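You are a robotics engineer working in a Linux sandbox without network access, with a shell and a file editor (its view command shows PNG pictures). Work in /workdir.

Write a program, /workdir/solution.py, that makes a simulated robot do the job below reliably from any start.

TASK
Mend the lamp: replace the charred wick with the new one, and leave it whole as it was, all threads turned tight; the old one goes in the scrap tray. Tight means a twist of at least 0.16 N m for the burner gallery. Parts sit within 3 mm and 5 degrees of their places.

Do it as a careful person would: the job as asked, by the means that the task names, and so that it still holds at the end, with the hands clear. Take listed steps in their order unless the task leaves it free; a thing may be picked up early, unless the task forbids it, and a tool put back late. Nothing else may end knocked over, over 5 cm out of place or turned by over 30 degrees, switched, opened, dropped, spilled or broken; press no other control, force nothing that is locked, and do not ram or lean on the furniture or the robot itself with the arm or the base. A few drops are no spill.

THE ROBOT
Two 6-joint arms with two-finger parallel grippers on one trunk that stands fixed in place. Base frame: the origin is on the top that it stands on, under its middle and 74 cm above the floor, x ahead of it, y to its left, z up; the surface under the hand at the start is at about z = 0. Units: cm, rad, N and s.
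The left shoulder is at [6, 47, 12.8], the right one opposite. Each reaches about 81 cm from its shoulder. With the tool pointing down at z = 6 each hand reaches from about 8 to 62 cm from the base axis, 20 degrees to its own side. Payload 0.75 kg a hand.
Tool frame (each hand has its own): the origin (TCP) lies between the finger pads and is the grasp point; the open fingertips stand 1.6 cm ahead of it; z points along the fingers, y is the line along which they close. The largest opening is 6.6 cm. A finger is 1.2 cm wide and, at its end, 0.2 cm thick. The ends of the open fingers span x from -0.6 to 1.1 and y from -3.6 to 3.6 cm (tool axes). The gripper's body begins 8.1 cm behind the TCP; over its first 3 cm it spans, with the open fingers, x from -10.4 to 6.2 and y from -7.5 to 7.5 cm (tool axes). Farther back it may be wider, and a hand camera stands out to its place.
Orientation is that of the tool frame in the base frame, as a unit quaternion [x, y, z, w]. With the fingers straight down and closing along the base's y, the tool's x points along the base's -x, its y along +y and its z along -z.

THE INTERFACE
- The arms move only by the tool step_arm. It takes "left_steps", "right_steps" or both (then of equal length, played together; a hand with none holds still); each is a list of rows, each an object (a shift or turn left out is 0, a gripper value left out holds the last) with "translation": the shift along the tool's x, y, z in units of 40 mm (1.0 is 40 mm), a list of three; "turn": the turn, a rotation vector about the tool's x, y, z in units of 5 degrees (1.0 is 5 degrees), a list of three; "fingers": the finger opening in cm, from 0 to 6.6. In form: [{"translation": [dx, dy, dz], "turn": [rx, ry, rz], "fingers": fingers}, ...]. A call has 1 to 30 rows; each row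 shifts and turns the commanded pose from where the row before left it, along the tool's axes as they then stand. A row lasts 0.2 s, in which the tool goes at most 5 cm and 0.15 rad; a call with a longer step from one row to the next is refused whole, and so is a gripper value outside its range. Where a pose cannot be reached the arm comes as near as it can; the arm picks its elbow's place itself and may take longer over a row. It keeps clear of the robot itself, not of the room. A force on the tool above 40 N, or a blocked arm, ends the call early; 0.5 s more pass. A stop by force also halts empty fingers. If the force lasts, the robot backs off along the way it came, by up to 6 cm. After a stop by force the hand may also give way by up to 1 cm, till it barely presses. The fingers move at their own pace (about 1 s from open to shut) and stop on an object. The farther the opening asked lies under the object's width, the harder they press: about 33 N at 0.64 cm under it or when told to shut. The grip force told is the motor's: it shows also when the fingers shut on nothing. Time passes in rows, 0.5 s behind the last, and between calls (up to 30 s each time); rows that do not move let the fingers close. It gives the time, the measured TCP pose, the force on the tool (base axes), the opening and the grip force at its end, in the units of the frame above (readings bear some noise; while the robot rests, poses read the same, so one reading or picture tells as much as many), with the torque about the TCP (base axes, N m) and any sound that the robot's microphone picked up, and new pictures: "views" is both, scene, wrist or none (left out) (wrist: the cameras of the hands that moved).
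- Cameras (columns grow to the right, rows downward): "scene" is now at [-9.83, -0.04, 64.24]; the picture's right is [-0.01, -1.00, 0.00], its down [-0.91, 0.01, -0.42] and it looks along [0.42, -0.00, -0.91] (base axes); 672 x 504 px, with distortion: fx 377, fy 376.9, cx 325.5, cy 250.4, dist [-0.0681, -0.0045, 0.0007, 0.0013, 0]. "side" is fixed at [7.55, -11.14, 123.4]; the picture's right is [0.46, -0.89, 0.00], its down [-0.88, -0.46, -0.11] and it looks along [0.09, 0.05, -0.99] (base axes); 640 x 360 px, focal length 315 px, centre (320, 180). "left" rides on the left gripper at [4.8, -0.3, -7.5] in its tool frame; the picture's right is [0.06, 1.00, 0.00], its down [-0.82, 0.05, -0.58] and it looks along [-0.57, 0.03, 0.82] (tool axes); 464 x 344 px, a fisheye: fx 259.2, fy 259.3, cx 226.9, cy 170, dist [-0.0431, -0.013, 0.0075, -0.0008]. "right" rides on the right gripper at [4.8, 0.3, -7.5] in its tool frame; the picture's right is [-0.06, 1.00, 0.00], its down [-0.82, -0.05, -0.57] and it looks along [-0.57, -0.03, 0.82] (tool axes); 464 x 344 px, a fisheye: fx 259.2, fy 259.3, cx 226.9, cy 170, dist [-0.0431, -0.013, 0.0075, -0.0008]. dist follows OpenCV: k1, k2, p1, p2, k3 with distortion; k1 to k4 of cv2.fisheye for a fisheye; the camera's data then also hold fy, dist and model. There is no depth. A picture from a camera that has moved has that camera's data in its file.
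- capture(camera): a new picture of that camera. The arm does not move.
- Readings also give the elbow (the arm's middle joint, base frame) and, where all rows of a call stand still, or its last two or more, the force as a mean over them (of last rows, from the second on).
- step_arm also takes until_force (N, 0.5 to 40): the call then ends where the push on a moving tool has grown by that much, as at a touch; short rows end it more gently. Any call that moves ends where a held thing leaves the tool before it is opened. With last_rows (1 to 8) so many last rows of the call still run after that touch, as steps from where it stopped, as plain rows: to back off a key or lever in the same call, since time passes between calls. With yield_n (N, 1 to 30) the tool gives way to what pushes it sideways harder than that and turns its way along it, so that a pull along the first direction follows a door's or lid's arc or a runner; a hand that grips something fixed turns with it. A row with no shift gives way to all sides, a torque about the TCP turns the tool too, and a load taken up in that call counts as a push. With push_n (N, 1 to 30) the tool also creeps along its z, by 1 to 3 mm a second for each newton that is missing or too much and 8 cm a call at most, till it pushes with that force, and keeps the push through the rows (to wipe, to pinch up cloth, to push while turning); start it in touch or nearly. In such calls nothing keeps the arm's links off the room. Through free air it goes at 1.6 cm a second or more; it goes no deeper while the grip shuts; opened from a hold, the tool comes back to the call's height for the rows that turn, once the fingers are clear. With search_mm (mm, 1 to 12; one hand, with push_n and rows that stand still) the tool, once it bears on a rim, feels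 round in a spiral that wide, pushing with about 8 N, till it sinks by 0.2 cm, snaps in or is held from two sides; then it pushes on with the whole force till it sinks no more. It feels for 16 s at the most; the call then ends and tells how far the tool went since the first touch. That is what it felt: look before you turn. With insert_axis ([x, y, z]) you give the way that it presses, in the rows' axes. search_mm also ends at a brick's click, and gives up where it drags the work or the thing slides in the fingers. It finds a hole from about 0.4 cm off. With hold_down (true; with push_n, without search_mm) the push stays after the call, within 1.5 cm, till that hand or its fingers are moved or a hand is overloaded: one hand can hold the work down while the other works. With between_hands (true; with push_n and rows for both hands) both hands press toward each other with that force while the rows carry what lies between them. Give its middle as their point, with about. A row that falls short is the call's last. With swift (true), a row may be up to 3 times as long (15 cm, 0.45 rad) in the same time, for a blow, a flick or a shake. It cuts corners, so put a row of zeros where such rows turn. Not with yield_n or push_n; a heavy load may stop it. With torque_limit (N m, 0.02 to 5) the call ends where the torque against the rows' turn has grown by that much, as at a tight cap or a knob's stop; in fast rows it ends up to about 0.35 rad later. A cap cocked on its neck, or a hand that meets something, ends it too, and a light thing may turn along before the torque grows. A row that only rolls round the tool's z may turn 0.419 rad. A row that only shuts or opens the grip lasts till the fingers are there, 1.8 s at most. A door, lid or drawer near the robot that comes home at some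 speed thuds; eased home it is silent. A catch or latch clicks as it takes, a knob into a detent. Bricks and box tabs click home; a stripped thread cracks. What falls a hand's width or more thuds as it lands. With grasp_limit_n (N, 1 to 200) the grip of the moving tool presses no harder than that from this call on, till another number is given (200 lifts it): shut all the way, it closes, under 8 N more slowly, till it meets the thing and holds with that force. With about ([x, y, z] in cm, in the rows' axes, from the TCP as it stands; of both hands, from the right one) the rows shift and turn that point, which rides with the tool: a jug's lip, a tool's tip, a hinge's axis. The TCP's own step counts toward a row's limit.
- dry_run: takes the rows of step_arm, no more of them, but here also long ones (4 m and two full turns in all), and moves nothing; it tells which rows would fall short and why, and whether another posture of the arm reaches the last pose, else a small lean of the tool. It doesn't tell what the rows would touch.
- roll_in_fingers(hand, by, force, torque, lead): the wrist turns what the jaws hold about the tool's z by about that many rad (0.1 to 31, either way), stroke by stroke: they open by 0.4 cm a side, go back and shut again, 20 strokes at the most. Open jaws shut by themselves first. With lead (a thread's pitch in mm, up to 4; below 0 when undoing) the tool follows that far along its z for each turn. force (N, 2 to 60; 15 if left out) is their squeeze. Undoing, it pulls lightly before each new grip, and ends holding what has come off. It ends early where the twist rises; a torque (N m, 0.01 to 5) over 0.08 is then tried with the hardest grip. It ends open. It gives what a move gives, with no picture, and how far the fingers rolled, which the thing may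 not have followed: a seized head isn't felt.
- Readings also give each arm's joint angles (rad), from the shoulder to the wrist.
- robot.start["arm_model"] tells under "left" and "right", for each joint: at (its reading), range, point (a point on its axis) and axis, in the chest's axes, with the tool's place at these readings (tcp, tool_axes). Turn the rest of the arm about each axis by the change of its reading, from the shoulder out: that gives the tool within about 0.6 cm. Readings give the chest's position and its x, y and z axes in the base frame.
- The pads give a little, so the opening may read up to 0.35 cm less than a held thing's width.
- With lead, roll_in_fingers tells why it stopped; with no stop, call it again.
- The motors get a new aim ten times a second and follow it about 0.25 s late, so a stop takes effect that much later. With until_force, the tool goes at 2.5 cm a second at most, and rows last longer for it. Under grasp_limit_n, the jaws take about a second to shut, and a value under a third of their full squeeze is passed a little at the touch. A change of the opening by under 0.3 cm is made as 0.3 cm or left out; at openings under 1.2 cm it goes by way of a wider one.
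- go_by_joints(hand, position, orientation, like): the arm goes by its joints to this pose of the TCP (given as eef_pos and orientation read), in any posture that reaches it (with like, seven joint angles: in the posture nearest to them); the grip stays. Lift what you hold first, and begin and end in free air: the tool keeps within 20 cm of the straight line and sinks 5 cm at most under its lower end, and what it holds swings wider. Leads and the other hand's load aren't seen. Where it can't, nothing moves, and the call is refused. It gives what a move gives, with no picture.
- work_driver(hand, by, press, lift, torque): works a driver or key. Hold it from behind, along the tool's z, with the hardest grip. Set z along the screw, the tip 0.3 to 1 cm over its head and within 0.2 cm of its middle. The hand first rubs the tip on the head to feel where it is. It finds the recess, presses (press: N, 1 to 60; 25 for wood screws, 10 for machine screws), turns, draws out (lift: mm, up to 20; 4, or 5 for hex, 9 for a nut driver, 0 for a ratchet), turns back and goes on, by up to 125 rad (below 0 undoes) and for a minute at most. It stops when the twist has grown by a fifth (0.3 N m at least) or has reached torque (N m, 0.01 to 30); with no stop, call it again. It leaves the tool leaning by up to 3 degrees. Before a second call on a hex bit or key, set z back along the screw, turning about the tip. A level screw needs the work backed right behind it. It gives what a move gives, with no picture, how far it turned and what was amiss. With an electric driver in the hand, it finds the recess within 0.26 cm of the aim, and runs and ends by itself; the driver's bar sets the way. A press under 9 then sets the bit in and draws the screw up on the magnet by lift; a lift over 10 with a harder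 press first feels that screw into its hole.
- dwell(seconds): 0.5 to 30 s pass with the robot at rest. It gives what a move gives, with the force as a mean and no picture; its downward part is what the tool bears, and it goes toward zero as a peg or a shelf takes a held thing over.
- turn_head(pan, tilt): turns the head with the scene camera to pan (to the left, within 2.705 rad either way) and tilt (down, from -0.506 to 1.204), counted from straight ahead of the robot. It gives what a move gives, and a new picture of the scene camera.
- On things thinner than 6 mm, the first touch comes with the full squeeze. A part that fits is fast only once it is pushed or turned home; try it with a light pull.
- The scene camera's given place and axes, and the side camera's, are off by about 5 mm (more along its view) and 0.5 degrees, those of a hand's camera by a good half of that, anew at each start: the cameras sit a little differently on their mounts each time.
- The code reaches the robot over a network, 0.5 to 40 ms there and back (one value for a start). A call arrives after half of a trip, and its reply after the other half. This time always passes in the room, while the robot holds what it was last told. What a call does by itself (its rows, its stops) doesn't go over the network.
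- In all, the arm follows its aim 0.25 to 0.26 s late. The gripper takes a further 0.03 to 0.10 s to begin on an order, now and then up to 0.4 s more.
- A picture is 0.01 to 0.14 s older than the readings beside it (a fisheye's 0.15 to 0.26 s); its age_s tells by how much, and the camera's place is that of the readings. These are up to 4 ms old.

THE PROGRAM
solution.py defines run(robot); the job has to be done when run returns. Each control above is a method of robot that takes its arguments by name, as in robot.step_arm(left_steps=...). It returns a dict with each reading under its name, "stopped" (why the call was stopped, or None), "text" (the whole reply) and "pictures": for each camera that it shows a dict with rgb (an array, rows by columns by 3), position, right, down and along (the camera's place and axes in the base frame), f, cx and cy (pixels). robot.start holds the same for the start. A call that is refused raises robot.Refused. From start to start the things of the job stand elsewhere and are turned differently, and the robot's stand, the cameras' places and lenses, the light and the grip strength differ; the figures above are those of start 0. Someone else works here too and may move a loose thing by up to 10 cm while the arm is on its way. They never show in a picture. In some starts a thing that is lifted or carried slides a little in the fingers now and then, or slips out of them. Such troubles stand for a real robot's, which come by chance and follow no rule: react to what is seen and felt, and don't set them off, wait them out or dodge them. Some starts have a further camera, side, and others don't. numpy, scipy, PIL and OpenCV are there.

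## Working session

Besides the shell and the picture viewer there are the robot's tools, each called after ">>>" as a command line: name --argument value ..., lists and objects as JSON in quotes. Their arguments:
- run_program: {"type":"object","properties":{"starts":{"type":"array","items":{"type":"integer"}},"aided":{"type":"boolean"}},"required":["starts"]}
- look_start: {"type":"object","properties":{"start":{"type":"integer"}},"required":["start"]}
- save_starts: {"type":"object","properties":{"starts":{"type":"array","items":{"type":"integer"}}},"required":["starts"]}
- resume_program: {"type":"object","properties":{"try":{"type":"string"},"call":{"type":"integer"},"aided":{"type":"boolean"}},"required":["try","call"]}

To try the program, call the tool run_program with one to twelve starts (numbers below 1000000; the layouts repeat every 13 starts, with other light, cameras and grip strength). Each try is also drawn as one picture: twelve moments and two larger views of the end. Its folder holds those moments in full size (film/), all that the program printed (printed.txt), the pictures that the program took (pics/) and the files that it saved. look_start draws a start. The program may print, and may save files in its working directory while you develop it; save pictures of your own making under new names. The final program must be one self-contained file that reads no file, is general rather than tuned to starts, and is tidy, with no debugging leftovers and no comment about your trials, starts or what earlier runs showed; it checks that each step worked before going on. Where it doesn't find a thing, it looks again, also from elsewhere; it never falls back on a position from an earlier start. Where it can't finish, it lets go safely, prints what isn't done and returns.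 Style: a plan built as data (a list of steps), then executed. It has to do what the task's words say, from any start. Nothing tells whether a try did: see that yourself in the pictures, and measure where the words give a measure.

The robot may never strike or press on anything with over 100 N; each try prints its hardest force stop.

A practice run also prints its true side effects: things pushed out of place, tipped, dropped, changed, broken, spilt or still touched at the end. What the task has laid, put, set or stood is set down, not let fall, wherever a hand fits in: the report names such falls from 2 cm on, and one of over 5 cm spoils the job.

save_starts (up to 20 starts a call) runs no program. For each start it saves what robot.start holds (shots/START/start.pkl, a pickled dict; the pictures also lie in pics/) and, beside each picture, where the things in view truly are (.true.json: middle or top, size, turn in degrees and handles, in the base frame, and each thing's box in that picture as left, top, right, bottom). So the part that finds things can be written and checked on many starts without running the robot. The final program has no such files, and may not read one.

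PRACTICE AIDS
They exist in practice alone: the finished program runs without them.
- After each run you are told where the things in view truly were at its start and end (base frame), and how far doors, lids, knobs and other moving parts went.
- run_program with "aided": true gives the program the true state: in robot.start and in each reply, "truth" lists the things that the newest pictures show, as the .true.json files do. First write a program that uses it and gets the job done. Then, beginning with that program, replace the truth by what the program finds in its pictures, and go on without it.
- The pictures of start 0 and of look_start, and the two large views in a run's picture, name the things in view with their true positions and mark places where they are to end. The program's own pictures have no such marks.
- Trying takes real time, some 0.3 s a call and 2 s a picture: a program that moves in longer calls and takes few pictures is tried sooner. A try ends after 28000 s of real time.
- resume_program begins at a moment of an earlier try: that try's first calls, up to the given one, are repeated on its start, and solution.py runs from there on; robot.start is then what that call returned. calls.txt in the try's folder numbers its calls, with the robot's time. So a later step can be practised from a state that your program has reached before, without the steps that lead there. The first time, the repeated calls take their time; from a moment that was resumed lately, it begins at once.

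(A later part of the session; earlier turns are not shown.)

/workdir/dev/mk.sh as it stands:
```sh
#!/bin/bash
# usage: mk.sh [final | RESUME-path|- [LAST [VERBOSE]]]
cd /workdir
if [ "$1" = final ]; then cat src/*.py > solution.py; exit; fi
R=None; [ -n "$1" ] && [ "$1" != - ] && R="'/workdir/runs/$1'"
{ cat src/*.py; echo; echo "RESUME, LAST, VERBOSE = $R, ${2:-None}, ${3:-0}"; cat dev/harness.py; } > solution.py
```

View /workdir/view/a.png

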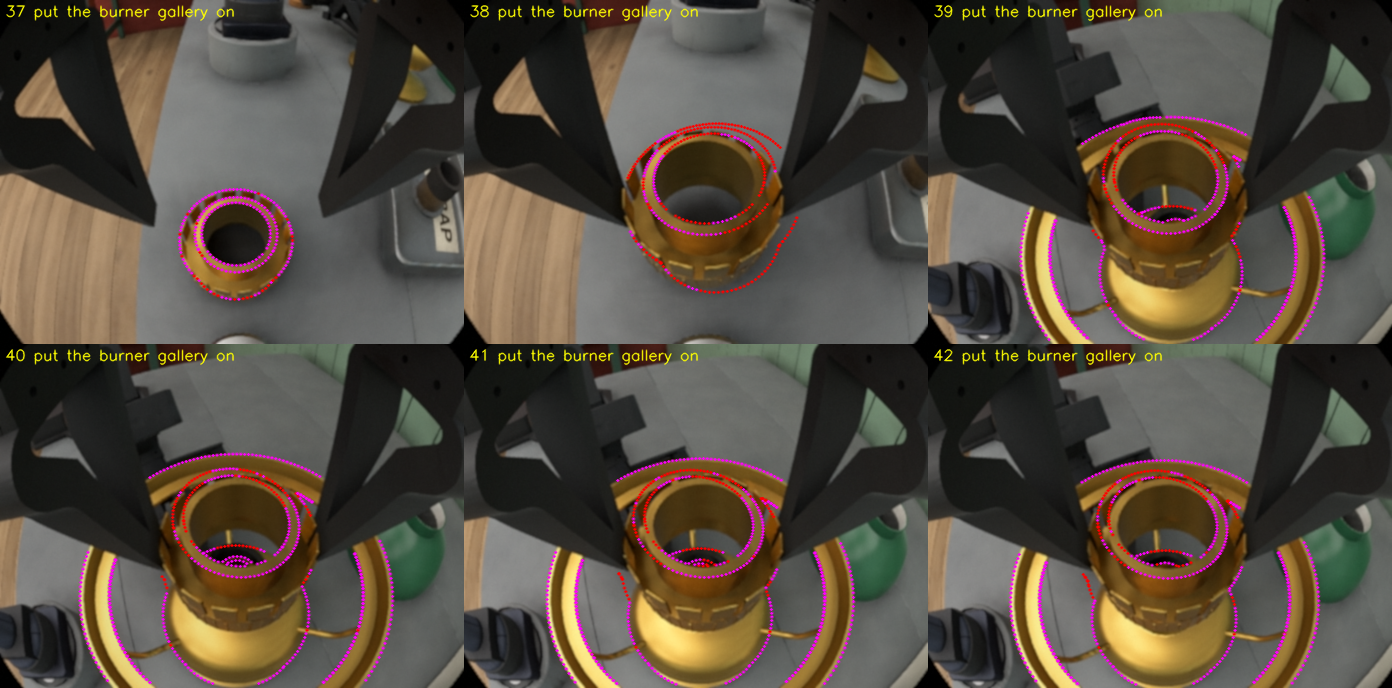

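```bash
cd /workdir; wc -l src/*.py dev/*.py dev/mk.sh; cat src/a_geometry.py src/b_vision.py
```

```text
   100 src/a_geometry.py
   327 src/b_vision.py
    59 src/c_things.py
   262 src/d_arm.py
   126 src/e_room.py
   534 src/f_job.py
    20 dev/b1.py
    31 dev/b2.py
    31 dev/ba.py
   130 dev/base.py
    32 dev/devrun.py
    28 dev/e1.py
    43 dev/e10.py
    27 dev/e11.py
    17 dev/e12.py
    21 dev/e13.py
    31 dev/e14.py
    39 dev/e15.py
    29 dev/e16.py
    33 dev/e17.py
    38 dev/e18.py
    21 dev/e19.py
    22 dev/e2.py
    31 dev/e20.py
    14 dev/e21.py
    20 dev/e22.py
     7 dev/e23.py
    20 dev/e24.py
    11 dev/e25.py
    26 dev/e3.py
    23 dev/e4.py
    45 dev/e5.py
    45 dev/e6.py
    22 dev/e7.py
    16 dev/e8.py
    11 dev/e9.py
    59 dev/fingfit.py
   218 dev/fit.py
    94 dev/hand.py
    85 dev/harness.py
    78 dev/lib.py
    16 dev/look1.py
    23 dev/look2.py
    16 dev/look3.py
    30 dev/look4.py
    28 dev/look5.py
    13 dev/look6.py
    10 dev/mix.py
    77 dev/mock.py
    17 dev/mont.py
     5 dev/mv.py
    18 dev/s1.py
    17 dev/s2.py
    13 dev/s3.py
    29 dev/s4.py
     9 dev/show.py
     2 dev/sol.py
    15 dev/t.py
    21 dev/u14.py
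    45 dev/u21.py
     6 dev/mk.sh
  3236 total
import copy
from dataclasses import dataclass

import cv2
import numpy as np
from scipy.sparse import csr_matrix
from scipy.sparse.csgraph import dijkstra
from scipy.spatial import ConvexHull
from scipy.spatial.distance import cdist
from scipy.spatial.transform import Rotation

UP = np.array([0.0, 0.0, 1.0])
norm = np.linalg.norm


class Trouble(Exception):
    """A step did not work."""


# ---------------------------------------------------------------- geometry

def turn_by(vector):
    return Rotation.from_rotvec(vector).as_matrix()


def turn_of(matrix):
    return Rotation.from_matrix(matrix).as_rotvec()


def turn_onto(a, b):
    """The least rotation that takes the unit vector a to b."""
    c = np.cross(a, b)
    return turn_by(c * np.arctan2(norm(c), a @ b) / max(norm(c), 1e-12))


def degrees_between(a, b):
    return np.degrees(np.arctan2(norm(np.cross(a, b)), a @ b))


def level(azimuth):
    """The level unit vector at an azimuth in degrees."""
    return np.array([np.cos(np.radians(azimuth)), np.sin(np.radians(azimuth)), 0.0])


def flat(point):
    return np.array([point[0], point[1], 0.0])


def tool_frame(azimuth, lean, roll=0.0):
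    """Fingers that lean from straight down toward an azimuth and roll about themselves (degrees)."""
    return Rotation.from_euler('ZYZ', [azimuth, 180 - lean, roll], degrees=True).as_matrix()


def frame_along(axis):
    x = np.cross([0, 1, 0] if abs(axis[1]) < 0.9 else [1, 0, 0], axis)
    x /= norm(x)
    return np.c_[x, np.cross(axis, x), axis]


def disc_points(centre, radius, step):
    """A level grid of points round a centre."""
    ticks = np.arange(-(radius // step), radius // step + 1) * step
    grid = np.stack(np.meshgrid(ticks, ticks, [0.0]), -1).reshape(-1, 3)
    return centre + grid[norm(grid, axis=1) <= radius + 1e-6]


def depth_in(sides, points):
    """How far points lie inside a convex figure, given as ConvexHull gives its sides; negative outside."""
    size = sides.shape[1] - 1
    return -(points[..., :size] @ sides[:, :size].T + sides[:, size]).max(-1)


def least_squares(residuals, x, robust, rounds, scale):
    """Gauss-Newton; outliers among the first `robust` residuals count less."""
    for _ in range(rounds):
        r = residuals(x)
        jac = np.stack([(residuals(x + 1e-5 * e) - r) * 1e5 for e in np.eye(len(x))], 1)
        weight = np.ones(len(r))
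        weight[:robust] = 1 / (1 + (r[:robust] / scale) ** 2)
        x = x - np.linalg.solve((jac.T * weight) @ jac + 1e-6 * np.eye(len(x)), (jac.T * weight) @ r)
    return x


@dataclass
class Pose:
    """Where a round thing is: the middle of its foot, and its axis."""
    foot: np.ndarray
    axis: np.ndarray

    def at(self, height):
        return self.foot + height * self.axis

    def out_of(self, origin, frame):
        """This pose, given in a frame, in the frame's parent."""
        return Pose(origin + frame @ self.foot, frame @ self.axis)

    def into(self, origin, frame):
        return Pose(frame.T @ (self.foot - origin), frame.T @ self.axis)


# ---------------------------------------------------------------- cameras and outlines

class Picture:
    """A picture with its camera's place and lens."""

    def __init__(self, data):
        self.rgb = data['rgb']
        self.place = np.array(data['position'], float)
        self.frame = Rotation.from_matrix(np.array([data['right'], data['down'], data['along']]).T).as_matrix()
        self.focal = np.array([data['f'], data.get('fy', data['f'])])
        self.centre = np.array([data['cx'], data['cy']])
        self.fisheye = data.get('model') == 'fisheye'
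        self.dist = np.array(data.get('dist', [0] * 5), float)
        self.size = np.array(self.rgb.shape[1::-1])
        self.hidden = np.zeros(self.rgb.shape[:2], bool)

    def seen_from(self, place, frame):
        other = copy.copy(self)
        other.place, other.frame = place, frame
        return other

    def blurred(self, sigma):
        return cv2.GaussianBlur(self.rgb.astype(np.float32), (0, 0), sigma)

    def _radial(self, square):
        k = self.dist
        if self.fisheye:
            return 1 + square * (k[0] + square * (k[1] + square * (k[2] + square * k[3])))
        return 1 + square * (k[0] + square * (k[1] + square * k[4]))

    def _distort(self, local):
        if self.fisheye:
            r = np.maximum(np.hypot(local[..., 0], local[..., 1]), 1e-9)
            angle = np.arctan2(r, local[..., 2])
            return local[..., :2] * (angle * self._radial(np.minimum(angle, 1.5) ** 2) / r)[..., None]
        x, y = np.moveaxis(local[..., :2] / np.maximum(local[..., 2:], 1e-3), -1, 0)
        square = x * x + y * y
        gain, (p1, p2) = self._radial(np.minimum(square, 2.5)), self.dist[2:4]
        return np.stack([x * gain + 2 * p1 * x * y + p2 * (square + 2 * x * x),
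                         y * gain + 2 * p2 * x * y + p1 * (square + 2 * y * y)], -1)

    def pixels(self, points):
        return self._distort((points - self.place) @ self.frame) * self.focal + self.centre

    def rays(self, pixels):
        bent = (np.asarray(pixels, float) - self.centre) / self.focal
        if self.fisheye:
            angle = r = np.maximum(norm(bent, axis=-1, keepdims=True), 1e-9)
            for _ in range(10):
                angle = r / self._radial(angle ** 2)
            local = np.concatenate([bent * np.sin(angle) / r, np.cos(angle)], -1)
        else:
            local = np.concatenate([bent, np.ones_like(bent[..., :1])], -1)
            for _ in range(10):
                local[..., :2] += bent - self._distort(local)
        return local / norm(local, axis=-1, keepdims=True) @ self.frame.T

    def on_level(self, pixels, height):
        rays = self.rays(pixels)
        return self.place + rays * (height - self.place[2]) / np.minimum(rays[..., 2:], -1e-3)

    def shows(self, pixels):
        index = np.clip(np.round(pixels), 0, self.size - 1).astype(int)
        inside = ((pixels > 3) & (pixels < self.size - 4)).all(-1)
        return inside & ~self.hidden[index[..., 1], index[..., 0]]


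# An edge between two materials is sought in the difference of their tints (R, G, B).
# Edges of 'vague' surfaces are not used; those of mirroring ones may have either sign.
TINTS = {'plain': (0, 0, 0), 'vague': (0, 0, 0), 'mirror': (0, 0, 0), 'bevel': (0, 0, 0),
         'brass': (1, 0, -1), 'gilt': (1.5, 0.5, -0.5), 'green': (-1, 1, 0), 'blue': (-1.3, -0.3, 0.7),
         'white': (0.5, 0.5, 0.5), 'dark': (-0.5, -0.5, -0.5)}
MATERIALS = list(TINTS)
TINT = np.array(list(TINTS.values()), float)
VAGUE = MATERIALS.index('vague')
MIRRORING = [MATERIALS.index('mirror'), MATERIALS.index('bevel')]
GREY = np.full(3, 3 ** -0.5)


class Shape:
    """A turned body. A profile lists (radius, height) corners; a material holds from its corner on."""

    def __init__(self, *profiles):
        self.profiles = profiles
        bands, material = [], 'plain'
        for profile in profiles:
            for a, b in zip(profile, profile[1:]):
                material = a[2] if len(a) > 2 else material
                bands.append((*a[:2], b[0], b[1] + 1e-3 * (abs(b[1] - a[1]) < 1e-3), MATERIALS.index(material)))
        self.bands = np.array(bands)
        self.circles = np.unique([c[:2] for profile in profiles for c in profile if c[0] > 0], axis=0)
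        self.radius, self.height = self.circles.max(0)

    def carrying(self, other, height):
        raised = [[(c[0], c[1] + height, *c[2:]) for c in profile] for profile in other.profiles]
        return Shape(*self.profiles, *raised)

    def hit(self, pose, eye, rays):
        """How far each ray goes till it meets the body, and the material there."""
        frame = frame_along(pose.axis)
        o, d = (eye - pose.foot) @ frame, rays @ frame
        r0, z0, r1, z1, material = self.bands.T
        slope = (r1 - r0) / (z1 - z0)
        wide = r0 + slope * (o[2] - z0)
        a = (d[:, :2] ** 2).sum(1, keepdims=True) - (d[:, 2:] * slope) ** 2
        b = (d[:, :2] @ o[:2])[:, None] - d[:, 2:] * wide * slope
        square = b * b - a * (o[:2] @ o[:2] - wide * wide)
        a = np.where(np.abs(a) < 1e-12, 1e-12, a)
        reach = np.full(a.shape, np.inf)
        for sign in (-1, 1):
            t = (sign * np.sqrt(np.maximum(square, 0)) - b) / a
            along = (o[2] + t * d[:, 2:] - z0) / (z1 - z0)
            reach = np.minimum(reach, np.where((square > 0) & (along >= 0) & (along <= 1) & (t > 0), t, np.inf))
        nearest = reach.min(1)
        return nearest, np.where(np.isfinite(nearest), material[reach.argmin(1)], 0).astype(int)

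    def curves(self, eye, spacing):
        """Points and tangents on the circles and silhouettes, `spacing` rad apart as seen from the eye."""
        points, tangents = [], []
        for r, z in self.circles:
            count = int(np.clip(2 * np.pi * r / norm(eye - z * UP) / spacing, 16, 200))
            a = np.arange(count) * 2 * np.pi / count
            points.append(np.c_[r * np.cos(a), r * np.sin(a), np.full(count, z)])
            tangents.append(np.c_[-np.sin(a), np.cos(a), np.zeros(count)])
        for r0, z0, r1, z1, _ in self.bands:
            cosine = (r0 + (r1 - r0) / (z1 - z0) * (eye[2] - z0)) / max(norm(eye[:2]), 1e-6)
            for sign in (-1, 1) if abs(cosine) < 1 else ():
                out = level(np.degrees(np.arctan2(eye[1], eye[0]) + sign * np.arccos(cosine)))
                start, run = r0 * out + z0 * UP, (r1 - r0) * out + (z1 - z0) * UP
                count = int(norm(np.cross(run, start - eye)) / norm(start - eye) ** 2 / spacing + 0.5)
                points.append(start + (np.arange(count)[:, None] + 0.5) / max(count, 1) * run)
                tangents.append(np.tile(run / norm(run), (count, 1)))
        return np.vstack(points), np.vstack(tangents)


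@dataclass
class Edges:
    """Points of an outline: in space, in the picture, their normals there, and what the edge looks like."""
    points: np.ndarray
    pixels: np.ndarray
    normals: np.ndarray
    tints: np.ndarray
    either_sign: np.ndarray

    def only(self, keep):
        return Edges(*(values[keep] for values in vars(self).values()))


def normals_of(picture, points, tangents):
    along = picture.pixels(points + 0.01 * tangents) - picture.pixels(points)
    return along[..., ::-1] * [1, -1] / np.maximum(norm(along, axis=-1, keepdims=True), 1e-12)


def outline(picture, shape, pose, others=(), gap=4.0):
    """The edges that a shape turns to the camera; `others` are the (shape, pose) round it."""
    frame, eye = frame_along(pose.axis), picture.place
    points, tangents = shape.curves((eye - pose.foot) @ frame, gap / picture.focal[0])
    points, tangents = points @ frame.T + pose.foot, tangents @ frame.T
    reach = norm(points - eye, axis=1)
    open_to_view = shape.hit(pose, eye, (points - eye) / reach[:, None])[0] > reach - 0.15
    points, tangents, reach = points[open_to_view], tangents[open_to_view], reach[open_to_view]
    pixels, normals = picture.pixels(points), normals_of(picture, points, tangents)
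    sides, covered = [], np.zeros(len(points), bool)
    for shift in (-0.4, 0.4):
        rays = picture.rays(np.clip(pixels + shift * normals, -100, picture.size + 100))
        depth, material = shape.hit(pose, eye, rays)
        for other, other_pose in others:
            other_depth, other_material = other.hit(other_pose, eye, rays)
            covered |= other_depth < reach - 0.1
            material, depth = np.where(other_depth < depth, other_material, material), np.minimum(depth, other_depth)
        sides.append(material)
    tints = TINT[sides[1]] - TINT[sides[0]]
    either_sign = np.isin(sides, MIRRORING).any(0) & (norm(tints, axis=1) < 1.2)
    tints[either_sign] = GREY
    usable = (sides[0] != sides[1]) & (np.array(sides) != VAGUE).all(0) & (norm(tints, axis=1) > 0.1) & ~covered
    tints /= np.maximum(norm(tints, axis=1, keepdims=True), 1e-9)
    return Edges(points, pixels, normals, tints, either_sign).only(usable)


def sample(image, pixels):
    pixels = pixels.astype(np.float32)
    return cv2.remap(image, pixels[..., 0], pixels[..., 1], cv2.INTER_CUBIC, borderMode=cv2.BORDER_REPLICATE)


def seek_edges(image, edges, reach, floor=2.0):
    """For each point, the pixel of the best edge within reach along its normal, and its strength (0: none)."""
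    shifts = np.arange(-reach - 1, reach + 1.01, 0.5)
    line = edges.pixels[:, None] + shifts[:, None] * edges.normals[:, None]
    aside = edges.normals[:, None, ::-1] * [1, -1]
    values = np.einsum('nsc,nc->ns', sum(sample(image, line + k * aside) for k in (-1.2, 0, 1.2)) / 3, edges.tints)
    slope = values[:, 2:] - values[:, :-2]
    slope[edges.either_sign] = np.abs(slope[edges.either_sign])
    before, here, after, shifts = slope[:, :-2], slope[:, 1:-1], slope[:, 2:], shifts[2:-2]
    peaks = (here >= before) & (here > after) & (here > floor)
    merit = peaks * np.sqrt(np.abs(here)) * np.exp(-(shifts / reach) ** 2)
    best = np.arange(len(merit)), merit.argmax(1)
    a, b, c, found = before[best], here[best], after[best], peaks[best]
    shift = np.where(found, shifts[best[1]] + 0.25 * (a - c) / np.minimum(a - 2 * b + c, -1e-6), 0)
    return edges.pixels + shift[:, None] * edges.normals, b * found


@dataclass
class Sighting(Pose):
    """A fitted pose, with how many of the outline's points met an edge, and their share."""
    count: int = 0
    share: float = 0.0


def fit_shape(picture, shape, pose, others=(), reach=8, shift=2.0, tilt=5.0):
    """Pull the outline onto the picture's edges; shift (cm) and tilt (degrees) tell how sure the pose is."""
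    image, middle = picture.blurred(0.6), 0.7 * shape.height
    first, trust = pose, np.r_[np.ones(3) / np.square(shift), np.ones(2) / np.radians(tilt) ** 2]
    for reach in [r for r in (12, 8, 6, 4, 3) if r <= reach] + [2, 2]:
        edges = outline(picture, shape, pose, others)
        edges = edges.only(picture.shows(edges.pixels))
        if len(edges.points) < 8:
            return Sighting(first.foot, first.axis)
        targets, strength = seek_edges(image, edges, reach)
        arms = edges.points - pose.at(middle)
        for round_ in range(4):
            points, across = arms + pose.at(middle), frame_along(pose.axis)[:, :2]
            pixels = picture.pixels(points)
            miss = ((targets - pixels) * edges.normals).sum(1)
            pull = np.stack([((picture.pixels(points + 1e-3 * e) - pixels) * edges.normals).sum(1) * 1e3
                             for e in np.eye(3)], 1)
            jac = np.c_[pull, np.cross(arms, pull) @ across]
            weight = np.minimum(strength / 8, 1) / (1 + (miss / max(0.5, reach / (2 + round_))) ** 2) ** 2
            back = np.r_[first.at(middle) - pose.at(middle), np.cross(pose.axis, first.axis) @ across]
            move = np.linalg.solve((jac.T * weight) @ jac + np.diag(trust), (jac.T * weight) @ miss + trust * back)
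            turn = turn_by(across @ move[3:])
            arms, axis = arms @ turn.T, turn @ pose.axis
            pose = Pose(pose.at(middle) + move[:3] - middle * axis, axis)
    met = (strength > 0) & (np.abs(miss) < 1)
    return Sighting(pose.foot, pose.axis, int(met.sum()), float(met.mean()))


def match_scores(picture, edges, shifts, blur):
    """How well an outline meets the picture's edges when it is moved by each of the shifts."""
    image = picture.blurred(blur)
    slopes = np.stack([cv2.Sobel(image, cv2.CV_32F, *way) for way in ((1, 0), (0, 1))], -1) * blur / 8
    pixels = picture.pixels(edges.points + shifts[:, None])
    u, v = np.moveaxis(np.clip(np.round(pixels), 0, picture.size - 1).astype(int), -1, 0)
    slope = np.einsum('snck,nc->snk', slopes[v, u], edges.tints.astype(np.float32))
    across = (slope * edges.normals).sum(-1)
    along = np.abs((slope * edges.normals[:, ::-1] * [1, -1]).sum(-1))
    across = np.where(edges.either_sign, np.abs(across), across) - 0.7 * along
    shown = picture.shows(pixels)
    return (np.clip(across / 6, -1 / 3, 1) * shown).sum(1) / (shown.sum(1) + 1) ** 0.7


def search_shape(picture, shape, pose, radius, others=(), keep=3):
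    """Slide a shape on its level within a radius; the best few places, best first."""
    cell = norm(pose.at(shape.height) - picture.place) / picture.focal[0]
    blur = float(np.clip(shape.radius / cell / 16, 0.8, 2.5))
    step, patch = 1.3 * blur * cell, max(2.0, 45 * cell)
    found = []
    for centre in disc_points(pose.foot, radius + 0.7 * patch, 1.4 * patch):
        edges = outline(picture, shape, Pose(centre, pose.axis), others, gap=3 * blur)
        shifts = disc_points(np.zeros(3), patch, step)
        shifts = shifts[norm(centre + shifts - pose.foot, axis=1) <= radius]
        if len(shifts) and len(edges.points) >= 8 and picture.shows(edges.pixels).any():
            scores = match_scores(picture, edges, shifts, blur)
            found.append((scores.max(), centre + shifts[scores.argmax()]))
    places = []
    for score, foot in sorted(found, key=lambda item: -item[0]):
        if all(norm(foot - other.foot) > 0.7 * shape.radius for _, other in places):
            places.append((score, Pose(foot, pose.axis)))
    return places[:keep]


def sight(picture, shape, pose, radius, others=(), rises=(0.0,), tilt=5.0):
    """The best fit of a shape within a radius of a pose, at any of the given rises."""
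    places = [place for rise in rises
              for place in search_shape(picture, shape, Pose(pose.foot + rise * UP, pose.axis), radius, others)]
    reach = int(np.clip(shape.radius * picture.focal[0] / norm(pose.at(shape.height) - picture.place) / 6, 3, 12))
    fits = [fit_shape(picture, shape, place, others, reach, 0.3 + max(rises), tilt)
            for _, place in sorted(places, key=lambda item: -item[0])[:4]]
    return max(fits, key=lambda fit: fit.share * fit.count ** 0.3, default=Sighting(pose.foot, pose.axis))


def top_view(picture, centre, half, height, cell):
    """The picture laid on a level: colours (rows along x), where they are valid, and the places of the cells."""
    ticks = np.arange(-half, half + cell / 2, cell)
    places = flat(centre) + np.stack(np.meshgrid(ticks, ticks, [height], indexing='ij'), -1)[:, :, 0]
    pixels = picture.pixels(places)
    return np.maximum(sample(picture.blurred(0.6), pixels), 0), picture.shows(pixels), places


def find_pattern(picture, patches, centre, radius, height, yaws, cell, bench):
    """Correlate a flat pattern of (x0, x1, y0, y1, brightness) patches with the picture: (score, place, yaw)."""
    half = max(np.hypot(max(map(abs, p[:2])), max(map(abs, p[2:4]))) for p in patches) // cell * cell
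    colours, valid, places = top_view(picture, centre, radius + half, height, cell)
    valid = valid.astype(np.float32)
    light = np.log(colours.min(2) + 20) * valid
    near = (norm(places - centre, axis=2) <= radius) & (depth_in(bench, places) > 4)
    x, y = np.meshgrid(*[np.arange(-half, half + cell / 2, cell)] * 2, indexing='ij')
    best = (0.0, centre, 0.0)
    for yaw in yaws:
        c, s = level(yaw)[:2]
        u, v = c * x + s * y, c * y - s * x
        pattern, mask = np.zeros(x.shape, np.float32), np.zeros(x.shape, np.float32)
        for x0, x1, y0, y1, brightness in patches:
            inside = (u > x0) & (u < x1) & (v > y0) & (v < y1)
            pattern[inside], mask[inside] = brightness, 1
        n, p, pp, i, ii, ip = (cv2.filter2D(image, -1, kernel, borderType=cv2.BORDER_CONSTANT) for image, kernel in (
            (valid, mask), (valid, pattern), (valid, pattern ** 2), (light, mask), (light ** 2, mask), (light, pattern)))
        n = np.maximum(n, 1)
        spread = (np.abs(pp - p * p / n) + 0.1 * mask.sum() * pattern[mask > 0].var()) * (np.abs(ii - i * i / n) + 0.01 * n)
        scores = (ip - i * p / n) / np.sqrt(spread) * np.sqrt(n / mask.sum()) * near
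        if scores.max() > best[0]:
            best = (scores.max(), flat(places.reshape(-1, 3)[scores.argmax()]), yaw)
    return best


def find_bench(picture, centre):
    """The sides of the bench top: the hull of what has the colour that prevails round the centre."""
    colours, valid, places = top_view(picture, centre, 70, 0.0, 1.0)
    total = colours.sum(2) + 1
    hue, near = colours / total[..., None], valid & (norm(places - centre, axis=2) < 25)
    alike = (norm(hue - np.median(hue[near], 0), axis=2) < 0.03) & (np.abs(np.log(total / np.median(total[near]))) < 0.5)
    alike = cv2.morphologyEx((alike & valid).astype(np.uint8), cv2.MORPH_OPEN, np.ones((3, 3), np.uint8))
    labels = cv2.connectedComponents(alike)[1]
    sizes = np.bincount(labels[near], minlength=labels.max() + 1)
    sizes[0] = 0
    return ConvexHull(places[sizes[labels] > 0.1 * sizes.max()][:, :2]).equations
```

```bash
cd /workdir; cat src/c_things.py src/d_arm.py
```

```text
# ---------------------------------------------------------------- the things of the job

BASE = Shape(
    [(0, 0, 'vague'), (6.11, 0), (6.2, 0.53, 'brass'), (2.2, 2.4), (2.2, 3.2), (4.02, 3.68), (4.88, 4.61),
     (5.43, 5.66), (5.52, 6.4), (4.69, 8.12), (4.07, 8.59), (2.9, 9.1), (2.0, 9.3, 'vague'), (2.05, 10.4),
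     (1.03, 10.4, 'brass'), (1.05, 12.98), (0.96, 13.78, 'gilt'), (0.74, 13.78, 'dark'), (0.74, 10.5), (0, 10.5)],
    [(6.86, 13.06, 'brass'), (7.97, 12.93), (8.25, 14.0), (7.8, 13.23), (6.85, 13.1)])
HOLDER = Shape([(0, 0, 'vague'), (2.6, 0, 'brass'), (2.6, 1.6), (0.75, 1.6, 'plain'), (0, 1.6)])
TRAY_PATTERN = [(-8, 8, -6.5, 6.5, -0.15), (-7, 7, -5.6, 5.6, -0.5), (-5.8, 5.8, -4.4, 4.6, 0.15),
                (-4.5, 4.5, 0.45, 3.55, 1.0), (-3.7, 3.7, 1.3, 2.7, 0.35)]
LEAFLET_PATTERN = [(-25, 21, -3.5, 0, 0.0), (-25, -21.5, 0, 2, 0.0), (-21, 21, 0, 2, 1.0)]
LEAFLET_PRISM = (22.5, [(-0.5, 0), (13.2, 27), (19.5, 0)])
TRAY_PRISM = (6.5, [(-5, 0), (-5, 2.2), (5, 2.2), (5, 0)])
TRAY_FLOOR = 0.4


@dataclass(eq=False)
class Part:
    name: str
    shape: Shape
    home: float       # height of its foot on the lamp
    entry: float      # height of its foot where it first meets the lamp
    grip: float       # height above its foot at which it is taken
    bite: tuple       # the point of the tool that goes there
    width: float      # what the jaws read on it
    squeeze: float    # N
    leans: tuple      # leans of the tool that suit it, best first


SHADE = Part('shade', Shape(
    [(7.5, 0, 'green'), (7.35, 1.7), (6.75, 3.2), (5.75, 4.62), (4.3, 5.8), (2.92, 6.6), (2.95, 8.2),
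     (2.73, 8.2, 'white'), (2.7, 6.7, 'vague'), (5.6, 4.5), (7.3, 0)]),
    home=13.2, entry=24.7, grip=7.7, bite=(0.3, 0, 1.0), width=5.85, squeeze=20, leans=(25, 32, 40))
CHIMNEY = Part('chimney', Shape(
    [(2.5, 0, 'mirror'), (2.64, 1.43), (2.95, 4.65), (2.49, 6.95), (2.06, 9.19), (2.02, 13.34, 'white'),
     (2.06, 13.5), (1.83, 13.5), (1.86, 13.32)]),
    home=11.2, entry=15.5, grip=11.8, bite=(0.3, 0, 0.5), width=4.0, squeeze=12, leans=(20, 28, 36))
SPREADER = Part('flame spreader', Shape(
    [(0, 0, 'vague'), (0.68, 0), (0.7, 2.2), (1.77, 2.22, 'mirror'), (1.78, 3.1, 'bevel'), (1.64, 3.3, 'mirror'),
     (0, 3.3)]),
    home=12.2, entry=13.8, grip=2.8, bite=(0.35, 0, 0.7), width=3.45, squeeze=200, leans=(15, 22, 30))
GALLERY = Part('burner gallery', Shape(
    [(2.1, 0, 'vague'), (2.74, 0, 'brass'), (2.7, 1.7), (2.89, 3.37), (2.6, 1.7), (2.0, 1.7), (2.0, 4.0, 'gilt'),
     (1.67, 4.0, 'dark'), (1.67, 2.0, 'vague'), (1.67, 1.0), (2.1, 1.0), (2.1, 0)]),
    home=9.2, entry=14.0, grip=2.5, bite=(0, 0, 0), width=5.45, squeeze=200, leans=(0,))
OLD_WICK = Part('charred wick', Shape(
    [(1.14, 0, 'vague'), (1.9, 0), (1.9, 0.2), (1.5, 0.2), (1.5, 1.2, 'dark'), (1.5, 3.6), (1.14, 3.6), (1.14, 2.4, 'vague'),
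     (1.14, 0)]),
    home=10.4, entry=13.8, grip=2.8, bite=(0.35, 0, 0.7), width=2.98, squeeze=10, leans=(10, 20))
NEW_WICK = Part('new wick', Shape(
    [(1.14, 0, 'vague'), (1.9, 0), (1.9, 0.2), (1.5, 0.2, 'plain'), (1.5, 1.7, 'blue'), (1.48, 1.92, 'plain'),
     (1.5, 3.6, 'white'), (1.14, 3.6, 'dark'), (1.14, 1.0, 'vague'), (1.14, 0)]),
    home=10.4, entry=13.8, grip=2.8, bite=(0.35, 0, 0.7), width=2.98, squeeze=10, leans=(10, 20, 30))
WHOLE_LAMP = BASE.carrying(SHADE.shape, SHADE.home).carrying(CHIMNEY.shape, CHIMNEY.home)

THREAD_PITCH, THREAD_TURNS = 0.2, 3
TIGHT = 0.30          # N m above the running twist; the job asks for 0.16


# ---------------------------------------------------------------- the arms

JOINTS = [0, 1, 3, 4, 5, 6]                                  # the third of the seven readings is no joint
PLAY = np.array([5.0, 7.5, 8.0, 2.0, 2.5, 3.5]) * 1e-3       # rad by which friction holds a joint behind its order
LEAST_MOVE = np.array([1.0, 0.9, 1.2, 2.0, 2.0, 4.0]) * 1e-3
OPEN = 6.6

# The inner edge of a finger as its camera sees it, and the outlines of what it hides (tool frame, jaws shut).
FINGER_EDGE = np.array([(1.604, 1.971, -2.2), (0.886, 0.028, 1.704), (-0.11, -0.005, 1.615), (-2.562, 0.69, -5.0)])
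FINGER_OUTLINES = [np.vstack([FINGER_EDGE, [(-3.1, 0.85, -6.6), (-3, 4, -7), (1.8, 2.9, -4)]]),
                   np.array([(2.1, 0.9, -3.2), (2.1, 3.2, -3.2), (2.1, 3.4, -4.8), (0, 4, -7.2), (-3, 4, -7.2),
                             (-3, 0.9, -7.2)])]

# Balls (x, y, z, radius) that fill a finger and the rest of the hand, in the tool frame.
FINGER_BALLS = np.array([(0.4, 0.2, 1.1, 0.7), (0.2, 0.7, -0.6, 1.2), (0, 1.2, -2.6, 1.8), (-1, 1.4, -5.2, 1.9),
                         (1, 1.4, -5.2, 1.9)])
HAND_BALLS = np.array([(-0.3, y, -8.7, 2.1) for y in (-5.8, -3, 0, 3, 5.8)]
                      + [(4.7, y, -8.4, 1.8) for y in (-1, 1)] + [(3.8, 0, -10.5, 2.0)]
                      + [(x, 0, -11.5, 2.7) for x in (-5, -8.2)] + [(0, 0, z, 3.8) for z in (-13, -16.5, -20)])


class Chain:
    """The kinematics of one arm; joint angles may come in batches."""

    def __init__(self, start, side):
        model = {key: np.array(value) for key, value in start['arm_model'][side].items()}
        chest, axes = np.array(start['chest position']), np.array(start['chest axes'])
        self.zero, self.range = model['at'][JOINTS], model['range'][JOINTS]
        self.points, self.axes = model['point'][JOINTS] @ axes + chest, model['axis'][JOINTS] @ axes
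        self.axes /= norm(self.axes, axis=1, keepdims=True)
        self.skews = np.cross(np.eye(3), self.axes[:, None])
        self.tcp = model['tcp'] @ axes + chest
        self.tool = Rotation.from_matrix((model['tool_axes'] @ axes).T).as_matrix()
        self.shoulder, self.sense = self.points[1], np.sign(self.axes[0, 2])

    def corrected(self, errors):
        """The chain with six joint offsets and a turn of the tool."""
        other = copy.copy(self)
        other.zero, other.tool = self.zero - errors[:6], self.tool @ turn_by(errors[6:9])
        return other

    def links(self, q):
        """The tool's place and frame, and a point and the axis of each joint."""
        angle = (q - self.zero)[..., None, None]
        turns = np.eye(3) + np.sin(angle) * self.skews + (1 - np.cos(angle)) * self.skews @ self.skews
        frame, shift, points, axes = turns[..., 0, :, :] * 0 + np.eye(3), 0.0, [], []
        for i in range(6):
            points.append(frame @ self.points[i] + shift)
            axes.append(frame @ self.axes[i])
            frame = frame @ turns[..., i, :, :]
            shift = points[-1] - frame @ self.points[i]
        return frame @ self.tcp + shift, frame @ self.tool, np.stack(points, -2), np.stack(axes, -2)

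    def pose(self, q):
        return self.links(q)[:2]

    def heading(self, point):
        away = point - self.shoulder
        return np.degrees(np.arctan2(away[..., 1], away[..., 0]))

    def solve(self, place, frame, q, locked=()):
        """Joint angles for a pose, from q on, and by how much (cm) they miss it."""
        for _ in range(40):
            tcp, tool, points, axes = self.links(q)
            miss = np.concatenate([place - tcp, 20 * turn_of(frame @ np.swapaxes(tool, -1, -2))], -1)
            jac = np.concatenate([np.cross(axes, tcp[..., None, :] - points), 20 * axes], -1)
            jac[..., list(locked), :] = 0
            step = np.linalg.solve(jac @ np.swapaxes(jac, -1, -2) + 0.5 * np.eye(6), jac @ miss[..., None])[..., 0]
            most = np.abs(step).max(-1, keepdims=True)
            q = np.clip(q + step / np.maximum(1, most / 0.3), self.range[:, 0] + 0.02, self.range[:, 1] - 0.02)
            if most.max() < 2e-5:
                break
        return q, norm(miss, axis=-1)

    def posture(self, place, frame):
        """Joint angles for a pose with the elbow up and the forearm unrolled, and their miss."""
        heading = np.radians(self.heading(place - 20 * frame[..., 2]))
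        twist = heading - np.arctan2(-frame[..., 0, 1], frame[..., 1, 1]) + np.pi
        q = np.zeros(heading.shape + (6,)) + [0, 0, 1.2, 0, 1.2, 0]
        q[..., 0], q[..., 5] = self.sense * heading, self.sense * (twist % (2 * np.pi) - np.pi)
        return self.solve(place, frame, self.solve(place, frame, q, locked=[3])[0])

    def balls(self, q, opening, load=()):
        """Centres and radii of balls that fill the forearm, the hand and its load."""
        tcp, tool, points, _ = self.links(q)
        finger = FINGER_BALLS + [0, opening / 2, 0, 0]
        local = np.vstack([finger, finger * [1, -1, 1, 1], HAND_BALLS, np.reshape(load, (-1, 4))])
        hand = tcp[..., None, :] + local[:, :3] @ np.swapaxes(tool, -1, -2)
        elbow, wrist = points[..., 2:3, :], (tcp - 20 * tool[..., 2])[..., None, :]
        forearm = elbow + np.linspace(0, 0.85, 6)[:, None] * (wrist - elbow)
        return np.concatenate([hand, forearm], -2), np.r_[local[:, 3], np.full(6, 4.5)]


class Arm:
    """One arm, steered by its joints so that their friction is made up for."""

    def __init__(self, robot, side):
        self.robot, self.side, self.other = robot, side, None
        self.motor = self.chain = Chain(robot.start, side)
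        self.errors, self.heard = np.zeros(9), ''
        self.friction = np.c_[np.zeros(6), PLAY]                 # per joint: bias and play of its order
        self.doubt = np.array([np.diag([0.004, 0.25 * play]) ** 2 for play in PLAY])
        self.read(robot.start)
        self.order = self.q
        camera, (tcp, tool) = Picture(robot.start['pictures'][side]), self.motor.pose(self.q)
        self.mount = (tool.T @ (camera.place - tcp), tool.T @ camera.frame)

    def read(self, reply):
        own = {key[len(self.side) + 1:]: value for key, value in reply.items() if key.startswith(self.side + '_')}
        tool = Rotation.from_quat(own['orientation']).as_matrix()
        self.q = self.motor.solve(np.array(own['eef_pos']), tool, np.array(own['joint angles'])[JOINTS])[0]
        self.opening, self.torque = own['gripper_width'], np.array(own['torque'])
        self.force = np.array(own.get('mean force', own['contact_force']))
        self.heard += str(reply.get('heard') or '')
        if reply.get('stopped'):
            self.order = self.q

    def send(self, rows, **options):
        for first in range(0, len(rows), 30):
            reply = self.robot.step_arm(**{self.side + '_steps': rows[first:first + 30]}, **options)
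            self.read(reply)
            self.other.read(reply)
            if reply['stopped']:
                raise Trouble(f"the {self.side} arm was stopped: {reply['stopped']}")
        return reply

    def pose(self):
        return self.chain.pose(self.q)

    def rows_to(self, order):
        """The rows that take the standing order to a new one."""
        count = int(np.abs(order - self.order).sum() / 0.14) + 1
        while True:
            places, frames = self.motor.pose(np.linspace(self.order, order, count + 1))
            shifts = np.einsum('nij,ni->nj', frames[:-1], np.diff(places, axis=0))
            if norm(shifts, axis=1).max() < 4.5:
                break
            count += 1
        turns = np.degrees(turn_of(np.swapaxes(frames[:-1], 1, 2) @ frames[1:]))
        self.order = order
        return [{'translation': (shift / 4).tolist(), 'turn': (turn / 5).tolist()} for shift, turn in zip(shifts, turns)]

    def follow(self, path, learn=True):
        """Go through a list of joint angles. In free air, learn from where the joints come to rest."""
        start = aim = self.q
        way, rows = np.zeros(6), []
        for q in path:
            moves = np.abs(q - aim) > LEAST_MOVE
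            way, aim = np.where(moves, np.sign(q - aim), way), np.where(moves, q, aim)
            rows += self.rows_to(aim + self.friction[:, 0] + way * self.friction[:, 1])
        self.send(rows + [{}, {}])
        if learn:
            self.doubt[:, 0, 0] += 4e-4 ** 2 + 3e-3 ** 2 * np.abs(self.q - start).sum()
            basis = np.c_[np.ones(6), way] * np.abs(way)[:, None]
            spread = np.einsum('jab,jb->ja', self.doubt, basis)
            gain = spread / ((spread * basis).sum(1, keepdims=True) + 2e-3 ** 2)
            self.friction += gain * np.clip(aim - self.q, -0.01, 0.01)[:, None]
            self.doubt -= gain[:, :, None] * spread[:, None, :]

    def relax(self):
        self.follow([self.q], learn=False)

    def line(self, place, frame, pace):
        """Joint angles along the straight way to a pose, `pace` cm a row."""
        tcp, tool = self.pose()
        turn = turn_of(tool.T @ frame)
        count = int(max(norm(place - tcp), 15 * norm(turn)) / pace) + 1
        path = [self.q]
        for share in np.arange(1, count + 1) / count:
            q, miss = self.chain.solve(tcp + share * (place - tcp), tool @ turn_by(share * turn), path[-1])
            if miss > 0.6:
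                raise Trouble(f'the {self.side} arm cannot reach {np.round(place)}')
            path.append(q)
        return path[1:]

    def move(self, place, frame=None, pace=1.2, within=0.3, learn=True):
        """Go straight to a pose, and correct till the tool is within so many cm."""
        frame = self.pose()[1] if frame is None else frame
        for _ in range(5):
            self.follow(self.line(place, frame, pace), learn)
            tcp, tool = self.pose()
            if norm(tcp - place) < within and np.degrees(norm(turn_of(tool.T @ frame))) < 0.3 + 3 * within:
                break

    def feel(self, goal, frame, way, touch, beyond, lag=0.35, step=0.25):
        """Step along a line through the goal till the tool stalls or is `beyond` it; tells how far past it got.

        Nothing is expected in its way till `touch` cm past the goal (negative: before it)."""
        ahead = past = (self.pose()[0] - goal) @ way
        while past < beyond:
            ahead += step
            self.follow([self.chain.solve(goal + ahead * way, frame, self.q)[0]], learn=ahead < touch)
            before, past = past, (self.pose()[0] - goal) @ way
            if ahead - past > lag + 0.2 * (ahead < touch) + 0.5 * (past - before > 0.35 * step):
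                break
        return past

    def jaws(self, opening, squeeze=200):
        self.send([{'fingers': float(min(opening, OPEN))}], grasp_limit_n=squeeze)
        self.send([{}, {}])
        self.doubt[:, 0, 0] += 2e-3 ** 2

    def look(self):
        """A picture of the hand's camera, placed by the corrected chain, with the fingers masked."""
        picture = Picture(self.send([{}], views='wrist')['pictures'][self.side])
        picture.q, picture.opening = self.q, self.opening
        return self.placed(picture)

    def placed(self, picture):
        v, u = np.indices(picture.hidden.shape)
        mask = (np.hypot(u - picture.centre[0], v - picture.centre[1]) > 0.95 * picture.focal[0]).astype(np.uint8)
        for corners in FINGER_OUTLINES:
            border = np.linspace(corners, np.roll(corners, -1, 0), 8, axis=1).reshape(-1, 3) + [0, picture.opening / 2, 0]
            for mirror in (1, -1):
                pixels = picture.seen_from(*self.mount).pixels(border * [1, mirror, 1])
                cv2.fillPoly(mask, [np.round(pixels).astype(np.int32)], 1)
        picture.hidden = cv2.dilate(mask, np.ones((7, 7), np.uint8)) > 0
        tcp, tool = self.chain.pose(picture.q)
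        return picture.seen_from(tcp + tool @ self.mount[0], tool @ self.mount[1])

    def find_mount(self, picture):
        """Correct the camera's place on the hand by the fingers' edges in a picture."""
        points, tangents = [], []
        for mirror in (1, -1):
            corners = (FINGER_EDGE + [0, picture.opening / 2, 0]) * [1, mirror, 1]
            for a, b, span in zip(corners, corners[1:], [(0.3, 0.95, 16), (0.2, 0.8, 8), (0.04, 0.9, 24)]):
                points += [a + share * (b - a) for share in np.linspace(*span)]
                tangents += [mirror * (a - b)] * span[2]
        points, count, (place, frame) = np.array(points), len(points), self.mount
        normals = normals_of(picture.seen_from(place, frame), points, np.array(tangents))

        def pixels(x):
            return picture.seen_from(place + x[:3], frame @ turn_by(x[3:])).pixels(points)

        dim = cv2.GaussianBlur(np.minimum(picture.rgb.max(2), 100).astype(np.float32), (0, 0), 1.5)
        shifts = np.stack(np.meshgrid(*[np.arange(-0.8, 0.81, 0.16)] * 3), -1).reshape(-1, 1, 3)
        tried = picture.seen_from(place, frame).pixels(points - shifts)
        contrast = (sample(dim, tried + 2 * normals) - sample(dim, tried - 2 * normals)).mean(1)
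        x = np.r_[shifts[contrast.argmax(), 0], 0, 0, 0]
        for reach in (5, 4, 3, 2, 2):
            edges = Edges(points, pixels(x), normals, np.tile(GREY, (count, 1)), np.zeros(count, bool))
            targets, strength = seek_edges(picture.blurred(0.6), edges, reach, 6)
            x = least_squares(lambda x: np.r_[((pixels(x) - targets) * normals).sum(1) * (strength > 0) / 0.4,
                                              x / np.repeat([0.3, 0.005], 3)], x, count, 2, reach)
        self.mount = (place + x[:3], frame @ turn_by(x[3:]))

    def calibrate(self, views, landmark):
        """Fit the joints' offsets to views (q, Pose in the tool frame) of one upright point; tells where that lies."""
        q = np.array([q for q, _ in views])
        points, axes = np.array([(seen.foot, seen.axis) for _, seen in views]).transpose(1, 0, 2)[..., None]
        spreads = np.r_[0.04, 0.015, 0.015, [0.05] * 3, [0.005] * 3, 0.5, 0.5]

        def residuals(x):
            tcp, tool = self.motor.corrected(x).pose(q)
            off = tcp + (tool @ points)[..., 0] - landmark - flat(x[9:])
            return np.r_[off.ravel() / 0.1, (tool @ axes)[:, :2].ravel() / 0.004, x / spreads]

        x = least_squares(residuals, np.r_[self.errors, 0, 0], 5 * len(views), 6, 2.5)
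        self.errors, self.chain = x[:9], self.motor.corrected(x)
        return landmark + flat(x[9:])
```

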